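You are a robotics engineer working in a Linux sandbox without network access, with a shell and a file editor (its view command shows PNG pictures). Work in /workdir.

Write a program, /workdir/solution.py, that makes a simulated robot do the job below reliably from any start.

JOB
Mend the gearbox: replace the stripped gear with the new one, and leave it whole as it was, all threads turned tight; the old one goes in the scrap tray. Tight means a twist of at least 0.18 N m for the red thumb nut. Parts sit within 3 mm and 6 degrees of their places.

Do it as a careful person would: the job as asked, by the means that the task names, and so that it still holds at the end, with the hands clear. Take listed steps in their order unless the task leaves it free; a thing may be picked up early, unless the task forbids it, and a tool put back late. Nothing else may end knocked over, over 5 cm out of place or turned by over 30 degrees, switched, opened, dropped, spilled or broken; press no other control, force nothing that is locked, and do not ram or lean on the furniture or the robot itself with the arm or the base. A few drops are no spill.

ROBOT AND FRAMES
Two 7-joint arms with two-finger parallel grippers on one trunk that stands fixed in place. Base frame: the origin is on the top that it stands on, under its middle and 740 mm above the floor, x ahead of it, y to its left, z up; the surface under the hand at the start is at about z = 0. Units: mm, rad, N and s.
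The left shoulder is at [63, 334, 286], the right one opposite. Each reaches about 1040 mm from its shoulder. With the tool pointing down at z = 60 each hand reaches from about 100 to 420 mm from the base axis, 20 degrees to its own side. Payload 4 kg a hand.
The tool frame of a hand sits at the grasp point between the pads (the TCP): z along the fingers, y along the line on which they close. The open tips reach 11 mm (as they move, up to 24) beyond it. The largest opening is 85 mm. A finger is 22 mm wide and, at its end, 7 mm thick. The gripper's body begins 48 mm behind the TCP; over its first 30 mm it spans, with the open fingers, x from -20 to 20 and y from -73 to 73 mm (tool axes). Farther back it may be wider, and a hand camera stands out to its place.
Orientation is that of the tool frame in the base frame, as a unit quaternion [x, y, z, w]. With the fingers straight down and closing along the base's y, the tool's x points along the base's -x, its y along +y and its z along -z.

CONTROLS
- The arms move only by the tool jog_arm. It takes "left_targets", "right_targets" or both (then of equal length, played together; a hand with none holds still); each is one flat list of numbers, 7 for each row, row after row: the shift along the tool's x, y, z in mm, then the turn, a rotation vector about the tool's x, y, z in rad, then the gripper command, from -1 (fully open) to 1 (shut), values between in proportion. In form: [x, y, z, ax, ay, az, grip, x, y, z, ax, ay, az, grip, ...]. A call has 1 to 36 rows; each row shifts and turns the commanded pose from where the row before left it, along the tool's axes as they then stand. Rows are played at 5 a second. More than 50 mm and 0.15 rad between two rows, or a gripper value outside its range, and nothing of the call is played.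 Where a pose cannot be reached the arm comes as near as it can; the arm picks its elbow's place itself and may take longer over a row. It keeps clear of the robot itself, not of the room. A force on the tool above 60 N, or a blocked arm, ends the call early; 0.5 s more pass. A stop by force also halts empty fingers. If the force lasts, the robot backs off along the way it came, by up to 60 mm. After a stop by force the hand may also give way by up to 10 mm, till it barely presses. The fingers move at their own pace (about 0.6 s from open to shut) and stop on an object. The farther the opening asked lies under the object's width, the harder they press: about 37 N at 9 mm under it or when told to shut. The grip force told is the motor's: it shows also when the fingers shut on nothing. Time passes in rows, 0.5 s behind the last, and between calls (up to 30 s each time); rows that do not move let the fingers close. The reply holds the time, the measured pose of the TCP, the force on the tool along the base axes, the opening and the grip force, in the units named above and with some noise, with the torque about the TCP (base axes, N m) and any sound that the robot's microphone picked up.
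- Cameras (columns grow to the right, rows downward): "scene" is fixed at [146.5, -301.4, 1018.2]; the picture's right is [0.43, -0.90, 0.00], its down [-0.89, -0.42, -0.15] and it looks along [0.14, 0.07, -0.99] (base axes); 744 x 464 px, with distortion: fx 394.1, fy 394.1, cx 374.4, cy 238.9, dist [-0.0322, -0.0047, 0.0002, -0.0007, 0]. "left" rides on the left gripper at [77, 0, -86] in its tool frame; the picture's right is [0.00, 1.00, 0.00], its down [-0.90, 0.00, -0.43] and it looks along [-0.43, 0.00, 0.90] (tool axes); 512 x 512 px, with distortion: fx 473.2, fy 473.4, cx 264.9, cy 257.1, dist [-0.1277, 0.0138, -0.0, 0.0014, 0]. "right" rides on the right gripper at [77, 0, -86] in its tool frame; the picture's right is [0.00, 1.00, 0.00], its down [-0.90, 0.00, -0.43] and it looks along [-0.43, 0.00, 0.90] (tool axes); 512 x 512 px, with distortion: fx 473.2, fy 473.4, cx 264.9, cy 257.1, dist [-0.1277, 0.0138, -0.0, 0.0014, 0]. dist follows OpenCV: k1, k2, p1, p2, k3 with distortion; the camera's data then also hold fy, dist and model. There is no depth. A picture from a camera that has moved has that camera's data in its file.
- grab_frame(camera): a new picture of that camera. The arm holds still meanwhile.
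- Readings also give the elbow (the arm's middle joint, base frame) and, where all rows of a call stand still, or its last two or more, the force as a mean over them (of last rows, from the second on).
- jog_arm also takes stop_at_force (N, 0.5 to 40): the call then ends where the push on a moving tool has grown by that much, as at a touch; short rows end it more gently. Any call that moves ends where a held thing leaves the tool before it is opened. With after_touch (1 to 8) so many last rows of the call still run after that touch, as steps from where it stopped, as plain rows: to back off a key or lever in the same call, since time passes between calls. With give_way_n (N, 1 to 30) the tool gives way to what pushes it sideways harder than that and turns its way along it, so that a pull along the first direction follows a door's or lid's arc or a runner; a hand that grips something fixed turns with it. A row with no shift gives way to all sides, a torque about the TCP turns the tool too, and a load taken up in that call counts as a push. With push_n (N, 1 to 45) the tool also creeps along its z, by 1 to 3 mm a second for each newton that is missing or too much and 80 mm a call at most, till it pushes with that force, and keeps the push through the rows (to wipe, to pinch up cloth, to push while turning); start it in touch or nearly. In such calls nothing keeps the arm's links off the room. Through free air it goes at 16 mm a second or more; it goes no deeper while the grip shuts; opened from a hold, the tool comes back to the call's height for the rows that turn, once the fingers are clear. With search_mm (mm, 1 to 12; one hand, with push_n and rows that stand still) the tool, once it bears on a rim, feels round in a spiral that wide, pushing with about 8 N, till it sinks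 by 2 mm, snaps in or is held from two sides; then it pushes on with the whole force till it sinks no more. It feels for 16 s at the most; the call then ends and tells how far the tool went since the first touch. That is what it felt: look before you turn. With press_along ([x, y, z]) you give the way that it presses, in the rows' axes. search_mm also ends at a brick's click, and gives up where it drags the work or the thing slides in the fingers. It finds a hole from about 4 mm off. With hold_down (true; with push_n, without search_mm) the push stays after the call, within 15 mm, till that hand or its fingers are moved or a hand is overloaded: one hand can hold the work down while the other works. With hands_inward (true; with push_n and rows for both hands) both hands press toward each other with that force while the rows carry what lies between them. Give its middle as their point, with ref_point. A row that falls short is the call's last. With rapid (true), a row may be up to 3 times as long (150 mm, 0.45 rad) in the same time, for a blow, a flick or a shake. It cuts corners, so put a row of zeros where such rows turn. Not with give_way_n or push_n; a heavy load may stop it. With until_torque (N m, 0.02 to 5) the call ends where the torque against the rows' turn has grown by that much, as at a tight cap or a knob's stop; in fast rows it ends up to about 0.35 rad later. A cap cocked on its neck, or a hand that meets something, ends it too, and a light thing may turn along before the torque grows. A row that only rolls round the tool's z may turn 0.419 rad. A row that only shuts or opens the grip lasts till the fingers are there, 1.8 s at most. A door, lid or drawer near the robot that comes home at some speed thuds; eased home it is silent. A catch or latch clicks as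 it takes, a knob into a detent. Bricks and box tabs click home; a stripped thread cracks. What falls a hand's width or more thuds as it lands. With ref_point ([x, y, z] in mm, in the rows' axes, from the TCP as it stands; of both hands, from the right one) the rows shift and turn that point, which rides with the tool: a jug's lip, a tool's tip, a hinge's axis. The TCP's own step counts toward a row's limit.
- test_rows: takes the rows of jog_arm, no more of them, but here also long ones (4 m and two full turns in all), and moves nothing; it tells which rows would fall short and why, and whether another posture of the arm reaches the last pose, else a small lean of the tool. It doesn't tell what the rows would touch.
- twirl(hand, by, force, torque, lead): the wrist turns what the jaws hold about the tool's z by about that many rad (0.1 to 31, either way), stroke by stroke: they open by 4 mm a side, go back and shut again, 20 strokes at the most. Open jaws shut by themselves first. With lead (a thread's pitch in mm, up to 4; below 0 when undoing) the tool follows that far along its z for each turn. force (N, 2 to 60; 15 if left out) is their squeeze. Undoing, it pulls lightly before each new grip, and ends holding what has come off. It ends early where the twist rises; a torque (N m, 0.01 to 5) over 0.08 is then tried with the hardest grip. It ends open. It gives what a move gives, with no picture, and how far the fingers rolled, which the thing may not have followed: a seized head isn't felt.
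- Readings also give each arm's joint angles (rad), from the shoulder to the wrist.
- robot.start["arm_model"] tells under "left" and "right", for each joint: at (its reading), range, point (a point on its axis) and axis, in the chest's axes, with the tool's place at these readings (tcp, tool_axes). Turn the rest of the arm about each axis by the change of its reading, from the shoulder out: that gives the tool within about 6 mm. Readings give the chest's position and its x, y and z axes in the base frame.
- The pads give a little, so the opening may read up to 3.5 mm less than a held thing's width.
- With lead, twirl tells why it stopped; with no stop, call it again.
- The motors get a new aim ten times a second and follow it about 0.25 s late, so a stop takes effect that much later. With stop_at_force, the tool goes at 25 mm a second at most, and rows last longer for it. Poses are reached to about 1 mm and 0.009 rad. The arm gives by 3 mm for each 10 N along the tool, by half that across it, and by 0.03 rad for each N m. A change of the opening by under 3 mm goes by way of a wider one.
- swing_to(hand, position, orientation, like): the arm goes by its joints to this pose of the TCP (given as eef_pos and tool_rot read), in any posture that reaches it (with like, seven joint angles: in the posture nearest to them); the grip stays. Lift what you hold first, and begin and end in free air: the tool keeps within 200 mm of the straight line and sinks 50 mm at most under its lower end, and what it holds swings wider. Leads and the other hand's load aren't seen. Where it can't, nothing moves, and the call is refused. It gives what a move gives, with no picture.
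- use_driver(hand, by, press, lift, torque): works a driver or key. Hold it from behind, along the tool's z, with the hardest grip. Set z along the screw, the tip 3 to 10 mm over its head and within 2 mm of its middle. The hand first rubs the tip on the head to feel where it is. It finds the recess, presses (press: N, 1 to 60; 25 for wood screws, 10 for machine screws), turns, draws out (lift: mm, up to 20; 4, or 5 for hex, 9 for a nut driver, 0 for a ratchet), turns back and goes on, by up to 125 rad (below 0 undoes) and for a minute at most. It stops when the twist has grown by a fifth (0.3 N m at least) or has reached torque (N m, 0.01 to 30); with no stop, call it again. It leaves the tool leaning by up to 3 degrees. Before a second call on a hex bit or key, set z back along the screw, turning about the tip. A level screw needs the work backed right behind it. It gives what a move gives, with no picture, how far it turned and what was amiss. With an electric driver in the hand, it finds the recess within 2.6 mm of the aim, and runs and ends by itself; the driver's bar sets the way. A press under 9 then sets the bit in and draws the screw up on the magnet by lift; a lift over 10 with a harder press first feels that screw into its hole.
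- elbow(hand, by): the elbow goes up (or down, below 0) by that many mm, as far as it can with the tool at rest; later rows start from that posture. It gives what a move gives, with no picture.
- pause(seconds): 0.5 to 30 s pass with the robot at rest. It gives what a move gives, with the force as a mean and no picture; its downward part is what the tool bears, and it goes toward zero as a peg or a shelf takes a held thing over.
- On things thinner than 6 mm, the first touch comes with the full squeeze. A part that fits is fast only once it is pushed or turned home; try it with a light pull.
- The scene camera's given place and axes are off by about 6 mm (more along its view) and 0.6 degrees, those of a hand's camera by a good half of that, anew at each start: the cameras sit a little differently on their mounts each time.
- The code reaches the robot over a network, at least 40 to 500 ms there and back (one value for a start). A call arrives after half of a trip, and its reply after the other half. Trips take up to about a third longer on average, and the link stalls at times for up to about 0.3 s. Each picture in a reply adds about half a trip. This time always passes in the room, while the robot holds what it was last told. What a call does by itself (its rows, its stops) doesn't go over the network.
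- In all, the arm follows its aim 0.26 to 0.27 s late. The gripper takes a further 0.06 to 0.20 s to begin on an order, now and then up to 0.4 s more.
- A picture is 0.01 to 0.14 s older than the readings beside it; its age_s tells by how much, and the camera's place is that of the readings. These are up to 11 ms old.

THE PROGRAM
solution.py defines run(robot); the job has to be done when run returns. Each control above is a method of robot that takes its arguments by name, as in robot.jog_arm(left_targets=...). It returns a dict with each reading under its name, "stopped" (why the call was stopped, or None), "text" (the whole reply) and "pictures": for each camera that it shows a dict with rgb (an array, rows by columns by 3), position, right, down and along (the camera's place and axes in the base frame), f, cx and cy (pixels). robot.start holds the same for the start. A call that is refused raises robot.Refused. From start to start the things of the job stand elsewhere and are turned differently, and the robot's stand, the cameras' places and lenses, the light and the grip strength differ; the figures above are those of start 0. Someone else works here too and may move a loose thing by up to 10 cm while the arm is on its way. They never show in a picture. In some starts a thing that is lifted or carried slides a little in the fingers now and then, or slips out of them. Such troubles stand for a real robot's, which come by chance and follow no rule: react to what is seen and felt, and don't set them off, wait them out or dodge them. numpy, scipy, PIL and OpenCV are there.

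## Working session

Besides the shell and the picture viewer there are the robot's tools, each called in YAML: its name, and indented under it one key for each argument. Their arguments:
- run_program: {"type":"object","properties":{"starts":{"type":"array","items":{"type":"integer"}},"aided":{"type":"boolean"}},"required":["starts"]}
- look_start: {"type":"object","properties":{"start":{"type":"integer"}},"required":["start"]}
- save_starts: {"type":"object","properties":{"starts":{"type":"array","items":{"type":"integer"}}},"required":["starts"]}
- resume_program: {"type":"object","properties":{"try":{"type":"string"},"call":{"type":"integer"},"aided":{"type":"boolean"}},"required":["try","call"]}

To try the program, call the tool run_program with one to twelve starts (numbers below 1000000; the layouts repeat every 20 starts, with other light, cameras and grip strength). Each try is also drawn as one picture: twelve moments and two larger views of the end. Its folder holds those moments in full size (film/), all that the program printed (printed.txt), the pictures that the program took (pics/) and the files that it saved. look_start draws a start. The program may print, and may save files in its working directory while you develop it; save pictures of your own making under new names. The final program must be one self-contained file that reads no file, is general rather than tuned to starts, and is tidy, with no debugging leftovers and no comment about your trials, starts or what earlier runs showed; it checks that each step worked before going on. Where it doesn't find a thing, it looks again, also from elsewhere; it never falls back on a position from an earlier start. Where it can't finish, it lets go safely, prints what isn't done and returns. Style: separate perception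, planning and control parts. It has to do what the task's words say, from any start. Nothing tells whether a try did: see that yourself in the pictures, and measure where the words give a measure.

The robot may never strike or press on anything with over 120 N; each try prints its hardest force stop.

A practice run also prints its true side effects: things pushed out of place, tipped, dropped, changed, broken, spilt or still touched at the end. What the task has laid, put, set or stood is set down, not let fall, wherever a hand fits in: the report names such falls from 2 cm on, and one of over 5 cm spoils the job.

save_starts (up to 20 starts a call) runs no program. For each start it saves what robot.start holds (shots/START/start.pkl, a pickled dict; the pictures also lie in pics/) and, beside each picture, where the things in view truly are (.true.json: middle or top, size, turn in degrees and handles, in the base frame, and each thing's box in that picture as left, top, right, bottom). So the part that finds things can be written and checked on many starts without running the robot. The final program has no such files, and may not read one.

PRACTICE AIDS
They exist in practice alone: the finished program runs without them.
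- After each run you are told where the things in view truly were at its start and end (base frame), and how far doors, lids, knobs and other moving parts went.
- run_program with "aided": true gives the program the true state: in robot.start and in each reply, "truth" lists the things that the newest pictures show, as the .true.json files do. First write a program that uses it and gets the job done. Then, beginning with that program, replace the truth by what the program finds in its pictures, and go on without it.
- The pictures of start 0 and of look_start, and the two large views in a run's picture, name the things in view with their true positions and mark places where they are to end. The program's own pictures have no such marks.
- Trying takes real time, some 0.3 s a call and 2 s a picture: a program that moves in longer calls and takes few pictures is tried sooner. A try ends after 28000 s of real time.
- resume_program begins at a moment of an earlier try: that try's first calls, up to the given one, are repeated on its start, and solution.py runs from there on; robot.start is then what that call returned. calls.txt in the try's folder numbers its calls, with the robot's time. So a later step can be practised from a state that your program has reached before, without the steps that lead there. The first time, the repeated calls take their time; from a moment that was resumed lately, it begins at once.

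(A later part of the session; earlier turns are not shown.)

```bash
cd /workdir; cat src/00_model.py src/10_views.py
```

```text
"""Mends the gearbox: takes it apart, scraps the stripped gear, and builds it up with the new one.

The file has five parts: models of the things, perception, planning, control, and the job itself.
Units are mm, rad and N. A *stance* is a pose of a hand as (x, y, z, heading, lean): the heading is
the direction of the tool's x (the camera's side), the lean a turn about the line the fingers close on.
A part's pose is a 4 x 4 matrix whose origin is the middle of its underside and whose z is its axis.
"""
from contextlib import nullcontext, suppress
from dataclasses import dataclass, field, replace
from functools import lru_cache
from itertools import chain, combinations, islice, permutations, product, tee

import cv2
import numpy as np
from scipy.ndimage import distance_transform_edt, map_coordinates
from scipy.optimize import least_squares
from scipy.spatial.transform import Rotation

TURN = 2 * np.pi
UP = np.array([0.0, 0.0, 1.0])


class Stuck(Exception):
    """The job cannot go on."""


class Retry(Exception):
    """A step went wrong in a way that looking again and starting it anew may mend."""


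# ======================================================================================================
# Geometry and models
# ======================================================================================================

def wrap(angle, period=TURN):
    return (angle + period / 2) % period - period / 2


def direction(angle):
    return np.stack([np.cos(angle), np.sin(angle)], axis=-1)


def bearing(vector):
    return np.arctan2(vector[1], vector[0])


def rigid(position=(0, 0, 0), rotvec=(0, 0, 0)):
    pose = np.eye(4)
    pose[:3, :3] = Rotation.from_rotvec(rotvec).as_matrix()
    pose[:3, 3] = position
    return pose


def upright(x, y, z=0.0, yaw=0.0):
    return rigid((x, y, z), (0, 0, yaw))


def yaw_of(pose):
    return bearing(pose[:2, 0])


def tilt_of(pose):
    return np.arccos(np.clip(pose[2, 2], -1, 1))


def stands_on_table(pose):
    return abs(pose[2, 3]) < 0.01 and tilt_of(pose) < 0.001


def carried(pose, points):
    """The points, given in the pose's own axes, in the axes that the pose is given in."""
    return np.asarray(points, float) @ pose[:3, :3].T + pose[:3, 3]


def tool_frame(stance):
    x, y, z, heading, lean = stance
    c, s, cl, sl = np.cos(heading), np.sin(heading), np.cos(lean), np.sin(lean)
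    return np.array([[c * cl, s, c * sl, x], [s * cl, -c, s * sl, y], [sl, 0, -cl, z], [0, 0, 0, 1]])


def stance_with(point_in_tool, point, heading, lean):
    """The stance that brings a point that rides with the tool to a point of the room."""
    offset = carried(tool_frame((0, 0, 0, heading, lean)), point_in_tool)
    return np.array([*(np.asarray(point) - offset), heading, lean])


def at_height(stance, z):
    return np.array([*stance[:2], z, *stance[3:]])


def raised(stance, by):
    return at_height(stance, stance[2] + by)


def between(start, end, shift, turn):
    """Stances on the straight way to end, start left out, at most shift and turn apart."""
    way = np.asarray(end) - start
    count = int(np.ceil(max(np.linalg.norm(way[:3]) / shift, np.linalg.norm(way[3:]) / turn, 1e-6)))
    return [start + way * (i + 1) / count for i in range(count)]


OPEN = 85.0
HAND_CAMERA = np.array([77.0, 0.0, -86.0])


def finger_reach(opening):
    """How far the fingertips reach beyond the TCP; they swing on links of 56.7 mm."""
    return np.sqrt(56.7 ** 2 - (opening / 2 - 5.5) ** 2) - 32


def finger_bodies(opening, margin):
    """The two fingers as the corners of convex bodies in the tool frame."""
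    tip = finger_reach(opening) + margin
    sections = [(0, 7), (8, 8), (20, 15), (45, 22), (60, 34)]
    return [np.array([(x * (11 + margin), side * (opening / 2 + y), tip - back)
                      for back, thick in sections for x in (-1, 1) for y in (-margin, thick + margin)])
            for side in (-1, 1)]


def hand_spheres(opening):
    """The hand and wrist as spheres (x, y, z, radius) in the tool frame."""
    tip, inner = finger_reach(opening), opening / 2
    spheres = [(0, y, -66, 18) for y in (-20, 0, 20)] + [(0, 0, z, 44) for z in range(-120, -330, -40)]
    spheres += [(-42, 0, -103, 22), (82, 0, -99, 21), (55, 0, -115, 12), (62, -28, -150, 20), (62, 28, -150, 20)]
    for side in (-1, 1):
        for back in range(2, 43, 5):
            for across in (2, 5 if back < 8 else 12):
                spheres += [(x, side * (inner + across), tip - back, 2) for x in (-9, -3, 3, 9)]
        for x in (-7, 7):
            spheres += [(x, side * (inner + 20), tip - 50, 10), (x, side * (inner / 2 + 39), tip - 70, 12),
                        (x, side * 57, -72, 15)]
    return np.array(spheres, float)


@dataclass
class Solid:
    """An upright prism whose plan is a rectangle (half its sides given) grown by a radius."""
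    pose: np.ndarray
    top: float
    radius: float = 0.0
    half: tuple = (0.0, 0.0)
    bottom: float = 0.0
    colour: str = None

    def corners(self):
        ways = direction((np.arange(16) + 0.5) * TURN / 16)
        plan = self.radius * ways + np.sign(ways) * self.half
        return carried(self.pose, [(*point, z) for point in plan for z in (self.bottom, self.top)])

    def flat_distance(self, points):
        local = np.abs((points[..., :2] - self.pose[:2, 3]) @ self.pose[:2, :2]) - self.half
        return np.linalg.norm(np.maximum(local, 0), axis=-1) + np.minimum(local.max(axis=-1), 0) - self.radius

    def distance(self, points):
        z = points[..., 2] - self.pose[2, 3]
        beside, over = self.flat_distance(points), np.maximum(z - self.top, self.bottom - z)
        return np.hypot(np.maximum(beside, 0), np.maximum(over, 0)) + np.minimum(np.maximum(beside, over), 0)


@dataclass(frozen=True)
class Kind:
    name: str
    colour: str
    tiers: tuple            # stacked cylinders (radius, bottom, top)
    grip_width: float
    grip_height: float      # of the fingertips over the underside
    teeth: int = 0          # of the wheel
    pinion: bool = False    # a pinion stands on the wheel, and the fingers take that

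    @property
    def radius(self):
        return max(self.tiers)[0]

    @property
    def height(self):
        return self.tiers[-1][2]

    @property
    def reach(self):
        """From its middle to its farthest edge."""
        return np.hypot(self.radius, self.height / 2)

    @property
    def reversible(self):
        return len(self.tiers) == 1

    def middle(self, pose):
        return carried(pose, (0, 0, self.height / 2))

    def right_way_up(self, pose):
        """The pose; for a part that is the same at both ends, with its axis pointing up."""
        return pose @ rigid((0, 0, self.height), (np.pi, 0, 0)) if self.reversible and tilt_of(pose) > np.pi / 2 else pose

    def rims(self, count):
        """Points on the upper and lower rim of each tier, in the part's own frame."""
        ways = direction(np.arange(count) * TURN / count)
        return np.array([(*radius * way, z) for radius, *ends in self.tiers for z in ends for way in ways])

    def solids(self, pose):
        if tilt_of(pose) > STANDING:
            top = carried(pose, self.rims(12))[:, 2].max()
            return [Solid(upright(*self.middle(pose)[:2]), top, self.reach, colour=self.colour)]
        solids = [Solid(pose, top, radius, bottom=bottom, colour=self.colour) for radius, bottom, top in self.tiers]
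        if self is COVER:
            solids.append(Solid(pose @ upright(-KNOB, 0), PLATE[2], half=(PLATE[0] / 2, PLATE[1] / 2)))
        return solids

    def spheres(self):
        """The part's outside as small spheres (x, y, z, radius) in its own frame."""
        ways = direction(np.arange(10) * TURN / 10)
        spheres = [(*(radius - 2) * way, z, 2) for radius, bottom, top in self.tiers
                   for z in (bottom + 2, top - 2) for way in ways]
        if self is COVER:
            spheres += [(x - KNOB, y, 2.5, 2.5) for x in np.linspace(-1, 1, 15) * PLATE[0] / 2
                        for y in np.linspace(-1, 1, 7) * PLATE[1] / 2]
        return np.array(spheres + [(0, 0, 2, 2)])


NUT = Kind("thumb nut", "red", ((8, 0, 4), (13, 4, 18)), 25.5, 5.0)
COVER = Kind("cover", "black", ((8, 5, 11), (11, 11, 29)), 22.0, 12.0)
LONG_SLEEVE = Kind("long sleeve", "pale", ((7.5, 0, 25.5),), 15.0, 10.0)
SHORT_SLEEVE = Kind("short sleeve", "brass", ((7.5, 0, 14.5),), 15.0, 3.0)
ORANGE_GEAR = Kind("orange gear", "orange", ((28, 0, 8.2), (13, 8.2, 24), (8, 24, 42)), 16.0, 26.0, 26)
GREEN_GEAR = Kind("green gear", "green", ((26, 0, 8.2), (14, 8.2, 20)), 27.5, 11.5, 24, True)
NEW_GEAR = Kind("new gear", "pale", ((28, 0, 8.2), (14, 8.2, 20)), 27.5, 11.5, 26, True)
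OLD_GEAR = Kind("stripped gear", "brass", ((28, 0, 8.2), (14, 8.2, 20)), 27.5, 11.5, 26, True)
VIVID = ("red", "orange", "green")      # colours that little else on the bench has
STANDING = 0.3          # a part that is tilted by less than this is taken as one that stands
PINION_TEETH = 12
PLATE, KNOB = (212.0, 92.0, 5.0), -12.3     # the cover's sheet, and how far from its middle the knob stands
TRAY = (130.0, 110.0, 35.0)
TRAY_FLOOR = 4.0

# The gearbox's frame lies on the table under the cover's middle; its x points to the single stud.
STUDS = np.array([(-92.0, -32.0), (-92.0, 32.0), (92.0, 0.0)])
STUD_TOP, NUT_SEAT, PITCH = 79.0, 72.0, 1.0
THREAD = 35.0           # the angle from a nut's seat to where it leaves the thread
NUT_TOPS = np.column_stack([STUDS, np.full(3, NUT_SEAT + NUT.height)])
MOTOR, SHAFTS, SHAFT_TOP = -69.0, (-30.6, 5.8, 44.3), 72.0
SEATS = {COVER: (KNOB, 0, 67), LONG_SLEEVE: (SHAFTS[0], 0, 41), SHORT_SLEEVE: (SHAFTS[1], 0, 52),
         ORANGE_GEAR: (SHAFTS[2], 0, 43), GREEN_GEAR: (SHAFTS[1], 0, 32),
         OLD_GEAR: (SHAFTS[0], 0, 21), NEW_GEAR: (SHAFTS[0], 0, 21)}


def housing_solids(box):
    """What stays of the gearbox when all its loose parts are off."""
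    solids = [Solid(box, 20, half=(105, 50)), Solid(box @ upright(MOTOR, 0), 32, 14, bottom=20, colour="brass")]
    steel = [Solid(box @ upright(-40, 61), 23, half=(38, 12)), Solid(box @ upright(-108, 0), 14, half=(5, 56))]
    steel += [Solid(box @ upright(x, y), 10, half=(14, 17)) for x in (-92, 88) for y in (-65, 65)]
    steel += [Solid(box @ upright(x, 0), SHAFT_TOP, 4, bottom=20) for x in SHAFTS]
    for stud in STUDS:
        steel += [Solid(box @ upright(*stud), 67, 7.5, bottom=20), Solid(box @ upright(*stud), STUD_TOP, 3, bottom=67)]
    return solids + [replace(solid, colour="pale") for solid in steel]


def tray_solids(tray):
    long, wide = TRAY[0] / 2, TRAY[1] / 2
    walls = [Solid(tray @ upright(side * x, side * y), TRAY[2], 4, half, colour="brass") for side in (-1, 1)
             for x, y, half in ((long - 4, 0, (0, wide - 4)), (0, wide - 4, (long - 4, 0)))]
    return walls + [Solid(tray, TRAY_FLOOR, half=(long, wide), colour="brass")]


@dataclass(eq=False)
class Part:
    kind: Kind
    seat: np.ndarray            # its place in the gearbox, as a pose in the room
    pose: np.ndarray = None     # where it was last known to be
    place: str = "seat"         # or "table", "tray", "hand", "astray" (fallen or perched), "lost"
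    turned: float = 0.0         # how far a nut has been undone
    setbacks: int = 0           # in moving it to its present goal
    not_at: list = field(default_factory=list)      # points where it seemed to be, but the fingers found nothing
    misses: list = field(default_factory=list)      # stances at which they failed to get hold of it

    @property
    def name(self):
        return self.kind.name

    @property
    def on_axis(self):
        """Whether it is on its own shaft or studs, seated or not."""
        off = self.pose[:3, 3] - self.seat[:3, 3]
        return np.hypot(*off[:2]) < 4 and off[2] > -4 and tilt_of(self.pose) < STANDING


@dataclass
class Hold:
    part: Part
    pose: np.ndarray            # of the part, in the tool frame
    width: float
    lean: float                 # with which it was picked up
    seen: bool = False          # whether the camera has confirmed the pose
    balked: bool = False        # whether it has once touched down too high

# ======================================================================================================
# Perception
# ======================================================================================================

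class Camera:
    """What is learnt about a camera: how it really sits on its mount, and its colour cast."""

    TABLE_TINT = np.array([-0.20, 0.0, 0.17])

    def __init__(self, on_tool=None):
        self.on_tool = on_tool      # where a hand's camera is said to sit in the tool frame
        self.mount = np.eye(4)      # and where it sits, from there
        self.calibrated = False
        self.casts = []

    def gains(self, rgb):
        """The factors that take out of a picture the cast that the blue table shows."""
        coarse = np.log(cv2.blur(rgb, (5, 5))[::4, ::4] + 1.0)
        tint = coarse - coarse[..., 1:2]
        table = (np.abs(tint - self.TABLE_TINT).max(axis=2) < 0.12) & (coarse[..., 1] > np.log(40))
        if table.mean() > 0.2:
            self.casts.append(np.median(tint[table], axis=0) - self.TABLE_TINT)
        cast = np.median(self.casts, axis=0) if self.casts else np.zeros(3)
        return np.exp(-cast).astype(np.float32)


def camera_pose(picture):
    """Where a picture is said to be taken from."""
    axes = np.column_stack([picture["right"], picture["down"], picture["along"]])
    return rigid(picture["position"], Rotation.from_matrix(axes).as_rotvec())


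class View:
    """A picture with the place that it was taken from. A hand's camera is placed by the readings of
    its tool, so that what it measures is in the same frame as the hand's moves."""

    def __init__(self, picture, camera, tool=None, opening=None):
        self.camera, self.tool, self.opening = camera, tool, opening
        self.rgb, self.gains = picture["rgb"], camera.gains(picture["rgb"])
        self.given = camera_pose(picture) if tool is None else tool @ camera.on_tool
        self.matrix = np.array([[picture["f"], 0, picture["cx"]], [0, picture["fy"], picture["cy"]], [0, 0, 1]])
        self.distortion = np.array(picture["dist"], float)
        self.size = np.array(self.rgb.shape[1::-1])
        self._masks = {}

    @property
    def image(self):
        return self.rgb * self.gains

    @property
    def pose(self):
        return self.given @ self.camera.mount

    @property
    def eye(self):
        return self.pose[:3, 3]

    @lru_cache(maxsize=2)
    def slopes(self):
        """How the logarithm of each colour changes from column to column, and from row to row."""
        levels = np.log(cv2.GaussianBlur(self.image, (0, 0), 0.8) + 20)
        free = ~self.mask("fingers")[..., None]
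        return cv2.Sobel(levels, -1, 1, 0, scale=1 / 8) * free, cv2.Sobel(levels, -1, 0, 1, scale=1 / 8) * free

    def project(self, points, pose=None):
        """The pixels of points; those well out of view come out far outside the picture."""
        pose = self.pose if pose is None else pose
        local = (np.asarray(points, float) - pose[:3, 3]) @ pose[:3, :3]
        depth = np.maximum(local[..., 2], 1.0)
        x, y = local[..., 0] / depth, local[..., 1] / depth
        k1, k2, p1, p2, k3 = self.distortion
        r2 = x * x + y * y
        near = np.minimum(r2, 1.6)
        radial = 1 + near * (k1 + near * (k2 + near * k3))
        pixels = np.stack([x * radial + 2 * p1 * x * y + p2 * (r2 + 2 * x * x),
                           y * radial + 2 * p2 * x * y + p1 * (r2 + 2 * y * y)], axis=-1)
        pixels = pixels * self.matrix.diagonal()[:2] + self.matrix[:2, 2]
        return np.where(((local[..., 2] > 1) & (r2 < 4))[..., None], pixels, -1e4)

    def on_plane(self, pixels, z):
        """The points at height z that the pixels show."""
        flat = cv2.undistortPoints(np.reshape(pixels, (-1, 1, 2)).astype(float), self.matrix, self.distortion)[:, 0]
        rays = np.column_stack([flat, np.ones(len(flat))]) @ self.pose[:3, :3].T
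        return self.eye + rays * ((z - self.eye[2]) / np.minimum(rays[:, 2], -1e-3))[:, None]

    def scale_at(self, point):
        """Pixels to the mm."""
        return self.matrix[0, 0] / max((np.asarray(point) - self.eye) @ self.pose[:3, 2], 1.0)

    def inside(self, pixels, border=0):
        return np.all((pixels >= border) & (pixels <= self.size - 1 - border), axis=-1)

    def at(self, mask, points):
        """A mask's values at points of the room; nought out of view."""
        pixels = self.project(points)
        inside = self.inside(pixels)
        columns, rows = np.moveaxis(np.where(inside[..., None], pixels, 0).round().astype(int), -1, 0)
        return inside * mask[rows, columns]

    def drawn(self, *bodies):
        """The mask of convex bodies, each given by points."""
        mask = np.zeros(self.rgb.shape[:2], np.uint8)
        for points in bodies:
            pixels = self.project(points)
            pixels = pixels[pixels[:, 0] > -1e4]
            if len(pixels) > 2:
                cv2.fillConvexPoly(mask, cv2.convexHull((pixels * 16).round().astype(np.int32)), 1, shift=4)
        return mask.astype(bool)

    def mask(self, name):
        """The pixels of a colour that the fingers don't cover; or those that they do."""
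        if name not in self._masks:
            if name != "fingers":
                self._masks[name] = colour_mask(self.image, name) & ~self.mask("fingers")
            else:
                bodies = [] if self.tool is None else finger_bodies(self.opening, 0.3 if self.camera.calibrated else 4)
                self._masks[name] = self.drawn(*(carried(self.tool, body) for body in bodies))
        return self._masks[name]

    def blobs(self, colour, least=12, besides=()):
        """The patches of a colour that the solids don't account for, each as the pixels of its outline."""
        known = self.drawn(*(solid.corners() for solid in besides)).astype(np.uint8)
        square = np.ones((3, 3), np.uint8)
        mask = (self.mask(colour) & (cv2.dilate(known, square, iterations=2) == 0)).astype(np.uint8)
        mask = cv2.morphologyEx(cv2.morphologyEx(mask, cv2.MORPH_CLOSE, square), cv2.MORPH_OPEN, square)
        outlines, _ = cv2.findContours(mask, cv2.RETR_EXTERNAL, cv2.CHAIN_APPROX_NONE)
        return [outline[:, 0].astype(np.float32) for outline in outlines if cv2.contourArea(outline) >= least]


def colour_mask(image, colour):
    smooth = cv2.GaussianBlur(image, (0, 0), 1.5 if colour == "table" else 0.8)
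    red, green, blue = np.moveaxis(np.log(smooth + 4), 2, 0)
    redness, yellowness, level = red - green, green - blue, smooth.max(axis=2)
    warmth = redness + yellowness
    if colour == "table":
        return (warmth < -0.16) & (warmth > -0.62) & (np.abs(yellowness - redness - 0.03) < 0.12) & (level > 38)
    if colour == "red":
        return (redness > 0.3 + np.maximum(2 * yellowness, -0.1)) & (level > 22)
    if colour == "orange":
        return (redness > 0.4 + 0.15 * np.maximum(yellowness, 0)) & (yellowness > 0.3 * redness - 0.1) & (level > 30)
    if colour == "yellow":
        return (redness > 0.1) & (redness < 0.55) & (yellowness > 0.55) & (level > 40)
    if colour == "brass":
        return (redness > -0.1) & (redness < 0.4 + 0.15 * yellowness) & (yellowness > 0.2 + 0.4 * redness) & (level > 14)
    if colour == "green":
        return (yellowness - redness > 0.4) & (redness < -0.15) & (level > 14)
    grey = (warmth > -0.14) & (np.abs(yellowness - redness) < 0.15)
    if colour == "pale":
        return grey & (warmth < 0.36) & (level > 0.8 * np.median(level) + 25 * (warmth > 0.12))
    if colour == "steel":
        return grey & (warmth < 0.45) & (level > 0.25 * np.median(level))
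    if colour == "black":
        return (level < 0.5 * np.median(level)) & (np.abs(warmth) < 0.6) & (np.abs(yellowness - redness) < 0.3)
    raise ValueError(colour)
```

```bash
cd /workdir; cat src/11_fit.py src/12_survey.py
```

```text
class Outline:
    """Edges of a part in its own frame, as short arcs: points and outward normals, each arcs x 5 x 3.
    Arcs with the same ring number belong to one edge, which blur may show a little wider or narrower."""

    ALONG = np.linspace(0.1, 0.9, 5)

    def __init__(self, points, normals, rings):
        self.points, self.normals, self.rings = points, normals, rings

    @classmethod
    def circle(cls, radius, z, arcs=12, middle=(0, 0)):
        angles = (np.arange(arcs)[:, None] + cls.ALONG) * TURN / arcs
        normals = np.dstack([direction(angles), np.zeros_like(angles)])
        return cls(radius * normals + [*middle, z], normals, np.zeros(arcs, int))

    @classmethod
    def lines(cls, starts, ends, z):
        """Straight arcs between points given as complex numbers; the part lies on their left."""
        points = starts[:, None] + (ends - starts)[:, None] * cls.ALONG
        normals = (-1j * (ends - starts) / np.abs(ends - starts))[:, None] + 0 * points
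        return cls(np.dstack([points.real, points.imag, np.full(points.shape, z)]),
                   np.dstack([normals.real, normals.imag, np.zeros(points.shape)]), np.zeros(len(starts), int))

    @classmethod
    def flanks(cls, teeth, phase, root, tip, z):
        """The flanks of teeth; root and tip are radius + 1j * half the tooth's width there."""
        turns = np.exp(1j * TURN * (np.arange(teeth) + phase) / teeth)
        return cls.lines(np.outer([np.conj(root), tip], turns).ravel(), np.outer([np.conj(tip), root], turns).ravel(), z)

    def __add__(self, other):
        return Outline(np.vstack([self.points, other.points]), np.vstack([self.normals, other.normals]),
                       np.append(self.rings, other.rings + self.rings.max(initial=-1) + 1))

    def __getitem__(self, chosen):
        return Outline(self.points[chosen], self.normals[chosen], self.rings[chosen])

    def __len__(self):
        return len(self.rings)

    def shown(self, view, pose, solids=()):
        """The arcs that are in the picture and not behind the fingers or the solids."""
        points = carried(pose, self.points)
        seen = (view.inside(view.project(points), 4) & ~view.at(view.mask("fingers"), points)).all(axis=1)
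        rays = view.eye - points[:, 2]
        rays = points[:, 2] + np.geomspace(2, 70, 16)[:, None, None] * rays / np.linalg.norm(rays, axis=1, keepdims=True)
        for solid in solids:
            seen &= solid.distance(rays).min(axis=0) > 0
        return self[seen]

    def pixels(self, view, pose):
        """Where the points show, their normals in the picture, and the pixels to the mm along those."""
        points, normals = carried(pose, self.points), self.normals @ pose[:3, :3].T
        pixels = view.project(points)
        along = view.project(points + 0.1 * np.cross(pose[:3, 2], normals)) - pixels
        across = np.stack([-along[..., 1], along[..., 0]], axis=-1)
        across /= np.linalg.norm(across, axis=-1, keepdims=True) + 1e-9
        scale = 10 * np.sum((view.project(points + 0.1 * normals) - pixels) * across, axis=-1)
        return pixels, across * np.sign(scale)[..., None], np.abs(scale)


def outlines_of(kind):
    """The edges that tell where a part stands, and those that only tell how it is turned."""
    circle, (radius, _, top) = Outline.circle, kind.tiers[-1]
    if kind is NUT:
        return circle(3.2, top) + circle(4.75, top), None
    if kind is COVER:
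        corners = np.array([-1 - 1j, 1 - 1j, 1 + 1j, -1 + 1j, -1 - 1j])
        corners = corners.real * PLATE[0] / 2 - KNOB + 1j * corners.imag * PLATE[1] / 2
        sides = [np.linspace(start, end, int(abs(end - start) / 12))[1:-1] for start, end in zip(corners, corners[1:])]
        sheet = [Outline.lines(side[:-1], side[1:], PLATE[2]) for side in sides]
        return circle(10.6, top - 0.9, 16) + circle(10.6, 11.5, 16) + circle(8, 5.4), sum(sheet[1:], sheet[0])
    if not kind.teeth:
        return circle(7.3, top) + circle(5.1, top) + circle(7.4, 0), None
    wheel = Outline.flanks(kind.teeth, 0.5, kind.radius - 4 + 2.15j, kind.radius - 0.4 + 0.9j, kind.tiers[0][2])
    if not kind.pinion:
        return wheel + circle(6.2, top), None
    return wheel + circle(4.3, top), Outline.flanks(PINION_TEETH, 0, 9.8 + 1.25j, 12.5 + 0.3j, top)


def edge_contrast(view, pixels, normals):
    """How strongly the colour steps across each arc, for any number of sets of arcs."""
    flat = pixels.reshape(-1, pixels.shape[-3] * 5, 2).astype(np.float32)
    slopes = [cv2.remap(slope, flat[..., 0], flat[..., 1], cv2.INTER_LINEAR).reshape(*pixels.shape[:-1], 3)
              for slope in view.slopes()]
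    return np.linalg.norm((slopes[0] * normals[..., :1] + slopes[1] * normals[..., 1:]).mean(axis=-2), axis=-1)


def search_outline(view, outline, pose, reach, turns=(0,), strong=0.15):
    """The pose, shifted by up to reach and turned by one of the turns, at which the outline lies best on edges."""
    step = max(0.5, 1 / view.scale_at(pose[:3, 3]))
    span = step * np.arange(-(reach // step), reach // step + 1)
    shifts = np.stack(np.meshgrid(span, span), axis=-1).reshape(-1, 2)
    shifts = shifts[np.linalg.norm(shifts, axis=1) <= reach] @ pose[:3, :2].T
    best, most = pose, -1
    for turn in turns:
        turned = pose @ upright(0, 0, 0, turn)
        points, normals = carried(turned, outline.points), outline.pixels(view, turned)[1]
        for some in np.array_split(shifts, len(shifts) // 200 + 1):
            scores = np.tanh(edge_contrast(view, view.project(points + some[:, None, None]), normals) / strong).sum(axis=1)
            if scores.max() > most:
                best, most = rigid(some[np.argmax(scores)]) @ turned, scores.max()
    return best


def fit_outline(view, outline, pose, faint=0.02):
    """Shifts and turns the pose a little, so that the outline lies on the view's edges.
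    Gives that pose and, for each arc, whether it then does."""
    spreads, widenings = np.array([2, 2, 0.05]), np.full(outline.rings.max() + 1, 0.2)
    values = np.zeros(3 + len(widenings))

    def pose_at(values):
        return pose @ upright(values[0], values[1], 0, values[2])

    for window in (3.0, 2.0, 1.5):
        pixels, normals, scale = outline.pixels(view, pose_at(values))
        scale = scale.mean(axis=1)
        offsets = np.linspace(-window, window, 25)[:, None] + values[3:][outline.rings] * scale
        contrast = edge_contrast(view, pixels + offsets[..., None, None] * normals, normals)
        peaks = (contrast[1:-1] > contrast[:-2]) & (contrast[1:-1] >= contrast[2:]) & (contrast[1:-1] > faint)
        appeal = peaks * contrast[1:-1] * np.hanning(31)[4:-4, None]
        seen, found = offsets[np.argmax(appeal, axis=0) + 1, np.arange(len(outline))], peaks.any(axis=0)

        def errors(values):
            moved = view.project(carried(pose_at(values), outline.points)) - pixels
            misses = np.sum(moved * normals, axis=-1).mean(axis=1) + values[3:][outline.rings] * scale - seen
            return np.concatenate([misses * found, 0.3 * values[:3] / spreads, 0.8 * values[3:] / widenings])

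        fit = least_squares(errors, values, loss="cauchy", f_scale=0.6, max_nfev=15, x_scale=[*spreads, *widenings])
        values = fit.x
    return pose_at(values), found & (np.abs(fit.fun[:len(outline)]) < 0.8)


def measure(view, kind, pose, reach, solids=(), swing=0.15, least=0.62):
    """The pose of a standing part within reach of the given pose, or None if less than the least share of its
    edges shows. The solids may hide some. A gear may be turned any way, a cover by up to swing."""
    body, detail = outlines_of(kind)

    def shown(outline, pose):
        return outline.shown(view, pose, [*solids, *kind.solids(pose)[:len(kind.tiers)]])

    def fitted(outline, pose, **options):
        arcs = shown(outline, pose)
        pose, on_edge = fit_outline(view, arcs, pose, **options) if len(arcs) > 5 else (None, [0])
        return pose if np.mean(on_edge) >= least else None

    arcs = shown(body, pose)
    if len(arcs) < 6:
        return None
    turns = np.arange(-4, 5) * TURN / 9 / kind.teeth if kind.teeth else (0,)
    found = fitted(body, search_outline(view, arcs, pose, reach, turns))
    if found is None:
        return None
    pose = found if kind.teeth else pose @ upright(*(np.linalg.inv(pose) @ found)[:2, 3])
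    if kind.pinion:
        count = kind.teeth // np.gcd(kind.teeth, PINION_TEETH)
        return search_outline(view, detail, pose, 0, (np.arange(count) - count // 2) * TURN / kind.teeth)
    if kind is COVER and swing:
        turned = search_outline(view, detail, pose, 0, np.arange(-swing, swing, 0.008), strong=0.04)
        turned = search_outline(view, detail, turned, 1.5, np.arange(-0.04, 0.041, 0.004), strong=0.04)
        turned = fitted(detail, turned, faint=0.006)
        return None if turned is None else pose @ upright(0, 0, 0, yaw_of(turned) - yaw_of(pose))
    return pose


def recognise(view, kind, pose, reach, solids=(), swing=0.15):
    """As measure, but the part's widest face must also show its colour; steel has none of its own."""
    pose = measure(view, kind, pose, reach, solids, swing)
    if pose is None or kind is LONG_SLEEVE:
        return pose
    face = Outline.circle(0.75 * kind.radius + 0.6, max(kind.tiers)[2], 24)
    face = face.shown(view, pose, [*solids, *kind.solids(pose)[:len(kind.tiers)]])
    return pose if len(face) and view.at(view.mask(kind.colour), carried(pose, face.points)).mean() > 0.5 else None


def pose_through(model, seen):
    """The upright pose that brings the model's points nearest to the seen ones."""
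    model, seen = (np.asarray(points)[:, 0] + 1j * np.asarray(points)[:, 1] for points in (model, seen))
    yaw = np.angle(np.vdot(model - model.mean(), seen - seen.mean()))
    origin = seen.mean() - model.mean() * np.exp(1j * yaw)
    return upright(origin.real, origin.imag, 0, yaw)


def footprints(view, colour, z, least=12):
    """The patches of a colour, laid on the plane at height z: middle, sides and yaw of the box round each."""
    for outline in view.blobs(colour, least):
        if view.inside(outline, 2).all():
            middle, sides, degrees = cv2.minAreaRect(view.on_plane(outline, z)[:, :2].astype(np.float32))
            turn = TURN / 4 * (sides[1] > sides[0])
            yield np.array(middle), sorted(sides, reverse=True), np.radians(degrees) + turn


def find_gearbox(views):
    """The gearbox's rough pose, from red patches that stand as its three nuts do; or None."""
    spots = np.array([middle for view in views for middle, sides, _ in footprints(view, "red", NUT_TOPS[0, 2] - 4)
                      if sides[1] > 17 and sides[0] < 48]).reshape(-1, 2)
    best, most = None, 0
    span = np.linalg.norm(STUDS[2] - STUDS[0])
    for first, second in permutations(spots, 2):
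        if abs(np.linalg.norm(first - second) - span) > 14:
            continue
        pose = pose_through(STUDS[[0, 2]], [first, second])
        near = np.linalg.norm(carried(pose, NUT_TOPS)[:, None, :2] - spots, axis=2) < 15
        if near.any(axis=1).all() and near.sum() > most:
            studs, found = np.nonzero(near)
            best, most = pose_through(STUDS[studs], spots[found]), near.sum()
    return best


def find_tray(views):
    """The tray's pose, from the pictures that show all of its rim; or None."""
    found = [(middle, yaw, view.scale_at((*middle, 0))) for view in views
             for middle, sides, yaw in footprints(view, "yellow", TRAY[2], 300)
             if abs(sides[0] - TRAY[0]) < 16 and abs(sides[1] - TRAY[1]) < 16]
    if not found:
        return None
    middle, yaw, _ = max(found, key=lambda sighting: sighting[2])
    return upright(*middle, 0, yaw)


def nut_top(view, seat, reach):
    """The pixel of the middle of the top of a nut that stands within reach of the seat; or None."""
    if len(Outline.circle(10, NUT.height).shown(view, seat)) < 12:
        return None
    pose = recognise(view, NUT, seat, reach)
    return None if pose is None else view.project(carried(pose, (0, 0, NUT.height)))


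def calibrate(camera, views, box, box_is_exact):
    """Finds how the camera sits on its mount, and the gearbox's exact pose, from views of the nuts.
    Gives that pose, or None if the views don't settle it."""
    trust = np.full(4, 10.0) if box_is_exact else np.array([0, 0, 2.0, 0])
    expected = np.array([*box[:3, 3], yaw_of(box) * 100])
    for reach in (14, 2):
        seen = [(view, i, nut_top(view, box @ upright(*stud, NUT_SEAT), reach))
                for view in views for i, stud in enumerate(STUDS)]
        seen = [(view, i, pixel) for view, i, pixel in seen if pixel is not None]
        if len(seen) < (6 if box_is_exact else 10) or len({i for _, i, _ in seen}) < 3:
            break

        def errors(p):
            mount, tops = rigid(p[:3], p[3:6] / 500), carried(upright(*p[6:9], p[9] / 100), NUT_TOPS)
            misses = [view.project(tops[i], view.given @ mount) - pixel for view, i, pixel in seen]
            return np.concatenate([*misses, p[:6] / 10, (p[6:] - expected) * trust])

        fit = least_squares(errors, [*np.zeros(6), *expected], loss="soft_l1", f_scale=0.5)
        camera.mount, box = rigid(fit.x[:3], fit.x[3:6] / 500), upright(*fit.x[6:9], fit.x[9] / 100)
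    else:
        camera.calibrated = np.median(np.abs(fit.fun[:2 * len(seen)])) < 0.8
    if not camera.calibrated:
        camera.mount = np.eye(4)
    return box if camera.calibrated else None


class TableMap:
    """How high things may stand: whatever a picture shows bare table behind is empty, and so is all above it."""

    CELL, TOP = 8.0, 288.0
    CORNER, SHAPE = np.array([-280.0, -1120.0]), (145, 280)

    def __init__(self):
        self.cells = self.CORNER + self.CELL * np.moveaxis(np.indices(self.SHAPE), 0, -1)
        self.height = np.full(self.SHAPE, self.TOP)
        self._known = {}

    def carve(self, view):
        doubt = 5 if view.camera.calibrated else 13
        bare = cv2.erode(view.mask("table").astype(np.uint8), cv2.getStructuringElement(cv2.MORPH_ELLIPSE, (doubt, doubt)))
        for z in np.arange(0, self.TOP, 2 * self.CELL):
            open_question = self.height > z
            cells = self.cells[open_question]
            empty = view.at(bare, np.column_stack([cells, np.full(len(cells), z)]))
            if empty.any():
                self.height[open_question] = np.where(empty, z, self.height[open_question])
                self._known = {}

    def leave_out(self, solid, margin):
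        """Forgets a thing that is modelled by itself."""
        self.height[solid.flat_distance(self.cells) < margin] = 0
        self._known = {}

    def _cells_to(self, height):
        """For each cell, how many cells away the nearest thing is that may be higher than this."""
        if height not in self._known:
            self._known[height] = distance_transform_edt(np.pad(self.height <= height, 1))[1:-1, 1:-1].astype(np.float32)
        return self._known[height]

    def _sample(self, grid, points):
        index = (points - np.append(self.CORNER, 0)[:points.shape[-1]]) / self.CELL
        return map_coordinates(grid, np.moveaxis(index, -1, 0), order=1, mode="nearest")

    def room_around(self, points, height):
        """How far points of the table are from the nearest thing that may be higher than this."""
        return (self._sample(self._cells_to(height), points[..., :2]) - 0.5) * self.CELL

    def to_wall(self, points):
        """How far points are from the table's edges ahead of the robot, where a wall may stand."""
        if "wall" not in self._known:
            bare = cv2.morphologyEx((self.height == 0).astype(np.uint8), cv2.MORPH_OPEN, np.ones((7, 7), np.uint8))
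            _, labels, stats, _ = cv2.connectedComponentsWithStats(bare, connectivity=4)
            table = self.cells[labels == 1 + np.argmax(stats[1:, cv2.CC_STAT_AREA])]
            ways = direction(np.radians(cv2.minAreaRect(table.astype(np.float32))[2]) + np.arange(4) * TURN / 4)
            ways = ways[ways[:, 0] > 0.5].T
            self._known["wall"] = ((table @ ways).max(axis=0) - self.cells @ ways).min(axis=-1)
        return self._sample(self._known["wall"], points[..., :2])

    def distance(self, points):
        """How far points of the room are from the nearest thing."""
        if "space" not in self._known:
            layers = np.arange(self.TOP / self.CELL + 15, dtype=np.float32)
            space = np.full((*self.SHAPE, len(layers)), np.inf, np.float32)
            for top in np.unique(self.height[self.height > 0]):
                over = np.maximum(layers + 1 - int(top / self.CELL), 0)
                np.minimum(space, np.hypot(self._cells_to(top - 1)[..., None], over), out=space)
            self._known["space"] = space
        return (self._sample(self._known["space"], points) - 0.5) * self.CELL
```

```bash
cd /workdir; cat src/13_search.py src/30_control.py
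```

```text
def patches(view, kind, solids):
    """The patches that have a part's colour and size and that the solids don't account for. Gives each as its
    pixels, with the point where the part's middle would be if it lay on the table. Against the table all of a
    steel part shows, against the housing only where it shines."""
    alike, found = [solid for solid in solids if solid.colour == kind.colour], []
    for colour in ["steel"] * (kind is LONG_SLEEVE) + [kind.colour]:
        for outline in view.blobs(colour, besides=alike):
            middle, radius = cv2.minEnclosingCircle(view.on_plane(outline, kind.height / 2)[:, :2].astype(np.float32))
            point = np.array([*middle, kind.height / 2])
            if 0.5 * kind.radius < radius < 1.5 * kind.reach + 3:
                found += [(outline, point)] * all(np.linalg.norm(point - other) > 10 for _, other in found)
    return found


def sightings(view, kind, solids):
    """Points where the view may show a part of this kind, among bare table and known things.
    Gives each with the share of its surroundings that is bare table."""
    known = view.mask("table") | view.drawn(*(solid.corners() for solid in solids))
    round_about = Outline.circle(kind.reach + 8, 0).points
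    return [(point, view.at(view.mask("table"), point + round_about).mean())
            for _, point in patches(view, kind, solids) if view.at(known, point + round_about).mean() > 0.6]


def agreed(views, kind, guesses, reach, solids, swing=0.15):
    """The pose of a standing part, within reach of one of the guesses, on which the views agree best; or None."""
    limit, groups = 1.5 if all(view.camera.calibrated for view in views) else 12, []
    for guess in guesses:
        poses = [recognise(view, kind, guess, reach, solids, swing) for view in views]
        poses = [pose for pose in poses if pose is not None]
        groups += [[other for other in poses if np.linalg.norm((other - pose)[:3, 3]) < limit] for pose in poses]

    def doubt(group):
        return 0.25 * np.std(group, axis=0)[:2, 3].sum() / limit - len(group) - 0.5 * stands_on_table(group[0])

    best = min(groups, key=doubt, default=[])
    return upright(*np.mean(best, axis=0)[:3, 3], yaw_of(best[0])) if len(best) > 1 else None


def find_on_axis(views, part, solids):
    """The pose of a part that stands, at any height, on its own shaft or studs; or None."""
    heights = np.arange(part.seat[2, 3], STUD_TOP + 4 if part.kind in (NUT, COVER) else SHAFT_TOP + 2, 1.5)
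    return agreed(views, part.kind, [upright(*part.seat[:2, 3], z, yaw_of(part.seat)) for z in heights], 2, solids)


def fit_silhouettes(views, kind, point, solids):
    """The pose, in any attitude, of a part near the point, from the convex hulls of its patches; or None."""
    ways, rims = direction(np.arange(24) * TURN / 24).T, kind.rims(24) - kind.height / 2 * UP
    seen = []
    for view in views:
        near = [(np.linalg.norm(middle - point), outline) for outline, middle in patches(view, kind, solids)]
        distance, outline = min(near, key=lambda item: item[0], default=(np.inf, None))
        if distance < 45 + kind.reach:
            seen.append((view, (outline @ ways).max(axis=0) + 0.5))
    if len(seen) < 2:
        return None

    supports = [solid for solid in solids if solid.flat_distance(point) < kind.reach + 15]

    def pose_at(values, attitude):
        return rigid(values[:3]) @ attitude @ rigid(rotvec=(*values[3:5] / 20, 0))

    def errors(values, attitude):
        points = carried(pose_at(values, attitude), rims)
        spare = np.concatenate([((view.project(points) @ ways).max(axis=0) - hull) / view.scale_at(values[:3])
                                for view, hull in seen]) + values[5]
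        lowest = points[:, 2].min()
        gaps = [max(solid.distance(points).min(), solid.flat_distance(values[:3])) for solid in supports]
        afloat = max(0, min([lowest, *gaps]))
        return np.append(spare * np.where(spare > 0, 0.7, 1), [4 * values[5], 8 * min(lowest, 0), 25 * np.tanh(afloat / 4)])

    attitudes = [rigid(), rigid(rotvec=(np.pi, 0, 0))]
    attitudes += [upright(0, 0, 0, yaw) @ rigid(rotvec=(0, np.pi / 2, 0)) for yaw in np.arange(6) * TURN / 6]
    fits = [(least_squares(errors, [*point, 0, 0, 0], loss="soft_l1", f_scale=0.5, max_nfev=30, args=(start,)), start)
            for start in attitudes[:1 if kind is COVER else None]]
    fit, attitude = min(fits, key=lambda item: item[0].cost)
    pose = kind.right_way_up(pose_at(fit.x, attitude) @ upright(0, 0, -kind.height / 2))
    return pose if np.median(np.abs(fit.fun)) < 1.0 else None


def locate(views, kind, point, solids):
    """The pose of a part near the point, however it lies; or None if the views show none."""
    rough = fit_silhouettes(views, kind, point, solids)
    if rough is not None and kind is NUT and tilt_of(rough) > np.pi / 3:
        return rough
    x, y, z = (point if rough is None else kind.middle(rough)) - kind.height / 2 * UP
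    tops = [solid.pose[2, 3] + solid.top for solid in solids if solid.flat_distance(np.array([x, y])) < 0]
    guesses = [upright(x, y, height) for height in [0] + [height for height in (z, *tops[:2]) if height > 3]]
    pose = agreed(views, kind, guesses, 14 if rough is None else 8, solids, swing=np.pi)
    if pose is None and rough is not None and (kind is COVER or tilt_of(rough) < STANDING):
        return upright(x, y, max(z, 0.5))
    return rough if pose is None else pose


def find_in_tray(views, tray):
    """The rough pose of the stripped gear if it lies in the tray, where it shows as a less yellow disc; or None."""
    spots = carried(tray, [(x, y, TRAY_FLOOR + 10) for x in range(-36, 37, 4) for y in range(-26, 27, 4)])
    circles = [spots[:, None] + Outline.circle(radius, 0).points.reshape(-1, 3) for radius in (18, 34)]
    for view in views:
        red, green, blue = np.moveaxis(np.log(cv2.GaussianBlur(view.image, (0, 0), 1.0) + 4), 2, 0)
        yellowness = view.mask("brass") * (green - blue) / np.maximum(red - blue, 0.2)
        disc, ring = (view.at(yellowness, points) for points in circles)
        contrast = np.percentile(ring, 35, axis=1) - np.percentile(np.where(disc > 0, disc, 1), 70, axis=1)
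        if contrast.max() > 0.05:
            return upright(*spots[np.argmax(contrast), :2], TRAY_FLOOR)
    return None


def shows_tray(view, tray):
    """Whether the view bears out that the tray still stands at this pose."""
    edge = np.array([point for t in np.linspace(-1, 1, 9) for point in ((t, -1), (t, 1), (-1, t), (1, t))])
    half = np.array(TRAY[:2]) / 2
    inner, outer = (carried(tray, np.column_stack([edge * (half + grown), np.full(len(edge), z)]))
                    for grown, z in ((-10, TRAY[2]), (28, TRAY[2])))
    amiss = view.at(view.mask("table"), inner).sum() + view.at(view.mask("yellow"), outer).sum()
    return amiss < 3 and view.at(view.mask("yellow"), inner).sum() > 3


# ======================================================================================================
# Control
# ======================================================================================================

class Hand:
    """One arm: keeps track of the pose it was told, and plays stances as rows."""

    ROWS_PER_CALL = 36
    SHIFT, TURN_STEP, ROLL_STEP = 45.0, 0.14, 0.41

    def __init__(self, robot, side):
        self.robot, self.side = robot, side
        self.arm = Arm(robot.start["arm_model"][side], robot.start["chest position"])
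        self.pose = self.force = self.moment = self.width = self.joints = self.elbow = None     # as last read
        self.aim = self.stance = None                                                           # as last told
        self.opening = OPEN
        self.hold = self.stopped = None
        self._read(robot.start)
        self._take_up(0.0)
        self.camera = Camera(np.linalg.inv(self.pose) @ camera_pose(robot.start["pictures"][side]))

    def _read(self, reply):
        def reading(name):
            return np.array(reply[f"{self.side}_{name}"], float)

        self.pose = rigid(reading("eef_pos"), Rotation.from_quat(reading("tool_rot")).as_rotvec())
        self.force, self.moment, self.width = reading("ft_force"), reading("moment"), float(reading("gripper_width"))
        self.joints, self.elbow = reading("joint angles"), reading("elbow")

    def _take_up(self, lean):
        """Goes on from the measured pose, after the arm has ended elsewhere than it was told."""
        self.aim = self.pose.copy()
        measured = np.arctan2(self.pose[2, 0], -self.pose[2, 2])
        heading = self.arm.unwound(self.pose[:2, 3], bearing(self.pose[:2, 1]) + TURN / 4, self.joints)
        self.stance = np.array([*self.pose[:3, 3], heading, lean if abs(measured - lean) < 0.02 else measured])

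    @staticmethod
    def _rows(aim, steps, long_rows=False):
        """The rows for steps (stance, opening), rounded as the robot rounds them, and the aim after each."""
        rows, aims = [], []
        for stance, opening in steps:
            step = np.linalg.inv(aim) @ tool_frame(stance)
            shift, turn = step[:3, 3], Rotation.from_matrix(step[:3, :3]).as_rotvec()
            if not long_rows and abs(turn[2]) > 0.145 and np.hypot(*turn[:2]) < 0.02:
                turn[:2] = shift[:2] = 0
            elif not long_rows:
                turn *= 0.148 / max(np.linalg.norm(turn), 0.148)
            shift, turn = shift.round(1), turn.round(3)
            aim = aim @ rigid(shift, turn)
            rows += [*shift.tolist(), *turn.tolist(), round(1 - 2 * float(opening) / OPEN, 3)]
            aims.append(aim)
        return rows, aims

    def _miss(self, aim):
        """How far the hand is from an aim, where 1 is more than its give and play can account for."""
        off = np.linalg.inv(aim) @ self.pose
        return np.hypot(np.linalg.norm(off[:3, 3]) / 7, Rotation.from_matrix(off[:3, :3]).magnitude() / 0.06)

    def _play_call(self, steps, options):
        before = self.aim
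        rows, aims = self._rows(before, steps)
        try:
            reply = self.robot.jog_arm(**{f"{self.side}_targets": rows}, **options)
        except self.robot.Refused as refusal:
            raise Retry(f"a move of the {self.side} arm was refused: {refusal}") from refusal
        self._read(reply)
        self.stopped = reply["stopped"]
        last = int(np.argmin([self._miss(aim) for aim in aims])) if self.stopped else len(steps) - 1
        self.aim, self.stance, self.opening = aims[last], np.array(steps[last][0]), steps[last][1]
        if self.stopped and "row's line" in self.stopped:
            way = aims[-1][:3, 3] - before[:3, 3]
            shift = way * (way @ (self.pose[:3, 3] - self.aim[:3, 3])) / max(way @ way, 1e-9)
            self.aim, self.stance = rigid(shift) @ self.aim, self.stance + [*shift, 0, 0]
            return False
        if not self.stopped and self._miss(self.aim) > 1:
            self.settle()
        if self.stopped or self._miss(self.aim) > 1 or "push_n" in options:
            self._take_up(self.stance[4])
            return False
        return True

    def play(self, steps, **options):
        """Plays steps (stance, opening). Tells whether all were played, with no stop and none falling short."""
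        off = np.abs(self.aim[:3] - tool_frame(self.stance)[:3]).max(axis=0)
        if off @ (50, 50, 50, 1) > 0.3:
            steps = [(self.stance, self.opening)] * (1 + int(12 * off[:3].max())) + steps
        played = all(self._play_call(steps[first:first + self.ROWS_PER_CALL], options)
                     for first in range(0, len(steps), self.ROWS_PER_CALL))
        if self.hold and self.opening == 0 and not self.holding:
            raise Retry(f"the {self.hold.part.name} is not in the fingers")
        return played

    def steps(self, path, opening=None, shift=SHIFT, start=None):
        start, stances = self.stance if start is None else start, []
        for end in path:
            on_the_spot = start[4] == end[4] == 0 and np.allclose(start[:3], end[:3], rtol=0, atol=(0.01, 0.01, 1))
            stances += between(start, end, shift, self.ROLL_STEP if on_the_spot else self.TURN_STEP)
            start = end
        return [(stance, self.opening if opening is None else opening) for stance in stances]

    def move(self, *path, shift=SHIFT, **options):
        return self.play(self.steps(path, shift=shift), **options)

    def travel(self, up, across, opening=None):
        """Follows a route in legs. Turning the hand takes the elbow aside, so that is lifted before each."""
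        steps = self.steps(up) + self.steps(across, opening, start=up[-1])
        turns = np.diff([self.arm.as_polar(stance)[3:] for stance in [self.stance] + [step[0] for step in steps]], axis=0)
        legs = np.cumsum(np.abs(turns) @ (1, 4)) // 2.4
        for leg in np.unique(legs):
            self.lift_elbow()
            if not self.play([step for step, number in zip(steps, legs) if number == leg]):
                return False
        return True

    def feel_to(self, stance, force, step=4.0):
        """Goes to the stance unless the hand meets something first; tells whether it got there."""
        return self.move(stance, shift=step, stop_at_force=force)

    def press(self, path, force, **options):
        """Follows the stances while it pushes down with this force."""
        self.move(*path, push_n=force, press_along=(-self.aim[2, :3]).round(3).tolist(), **options)

    def pause(self):
        self._read(self.robot.pause(seconds=0.5))

    def settle(self):
        """Waits till the hand has stopped creeping."""
        for _ in range(5):
            before = self.pose
            self.pause()
            if np.linalg.norm((self.pose - before)[:3, 3]) < 0.4:
                break

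    def align(self, stance):
        """Goes to a stance in free air and takes out what the arm misses it by."""
        if not self.move(stance):
            raise Retry(f"the {self.side} hand did not get in line: {self.stopped}")
        for _ in range(3):
            self.settle()
            miss = (self.pose - tool_frame(stance))[:3]
            if np.linalg.norm(miss[:2] @ (0, 0, 25, 1)) < 0.4 and np.abs(miss[:, :3]).max() < 0.006 and abs(miss[2, 3]) < 1:
                break
            self.aim = rigid(-0.2 * miss[:, 3]) @ self.pose
            self.play([])

    def set_opening(self, opening):
        self.play([(self.stance, opening)])

    def twist(self, point):
        """The torque that the hand holds against about the vertical through a point, as a mean of two readings."""
        def reading():
            return self.moment[2] + np.cross(self.pose[:3, 3] - point, self.force)[2] / 1000

        first = reading()
        self.pause()
        return (first + reading()) / 2

    def can_follow(self, path):
        """Asks the robot whether the arm can follow the stances from where it is."""
        thinned = path[:1] + path[1:-3:len(path) // 20 + 2] + path[1:][-3:]
        stances = [stance for start, end in zip([self.stance] + thinned, thinned) for stance in between(start, end, 1000, 0.9)]
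        rows, _ = self._rows(self.aim, [(stance, self.opening) for stance in stances], long_rows=True)
        try:
            return "every row is in reach" in self.robot.test_rows(**{f"{self.side}_targets": rows})["text"]
        except self.robot.Refused:
            return False

    def lift_elbow(self):
        """Brings the elbow back up if it is turned aside."""
        if abs(self.arm.swivel(self.stance, self.elbow)) > 0.3:
            try:
                self._read(self.robot.elbow(hand=self.side, by=300))
            except self.robot.Refused:
                return
            self._take_up(self.stance[4])

    def look(self):
        self.settle()
        picture = self.robot.grab_frame(camera=self.side)["pictures"][self.side]
        return View(picture, self.camera, self.pose, self.width)

    def spheres(self, opening=None):
        """The hand and its load."""
        if self.hold is None:
            return hand_spheres(self.opening if opening is None else opening)
        load = self.hold.part.kind.spheres()
        return np.vstack([hand_spheres(self.hold.width), np.column_stack([carried(self.hold.pose, load[:, :3]), load[:, 3]])])

    @property
    def load_pose(self):
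        return self.pose @ self.hold.pose

    @property
    def holding(self):
        return self.hold is not None and self.opening == 0 and self.width > THINNEST
```

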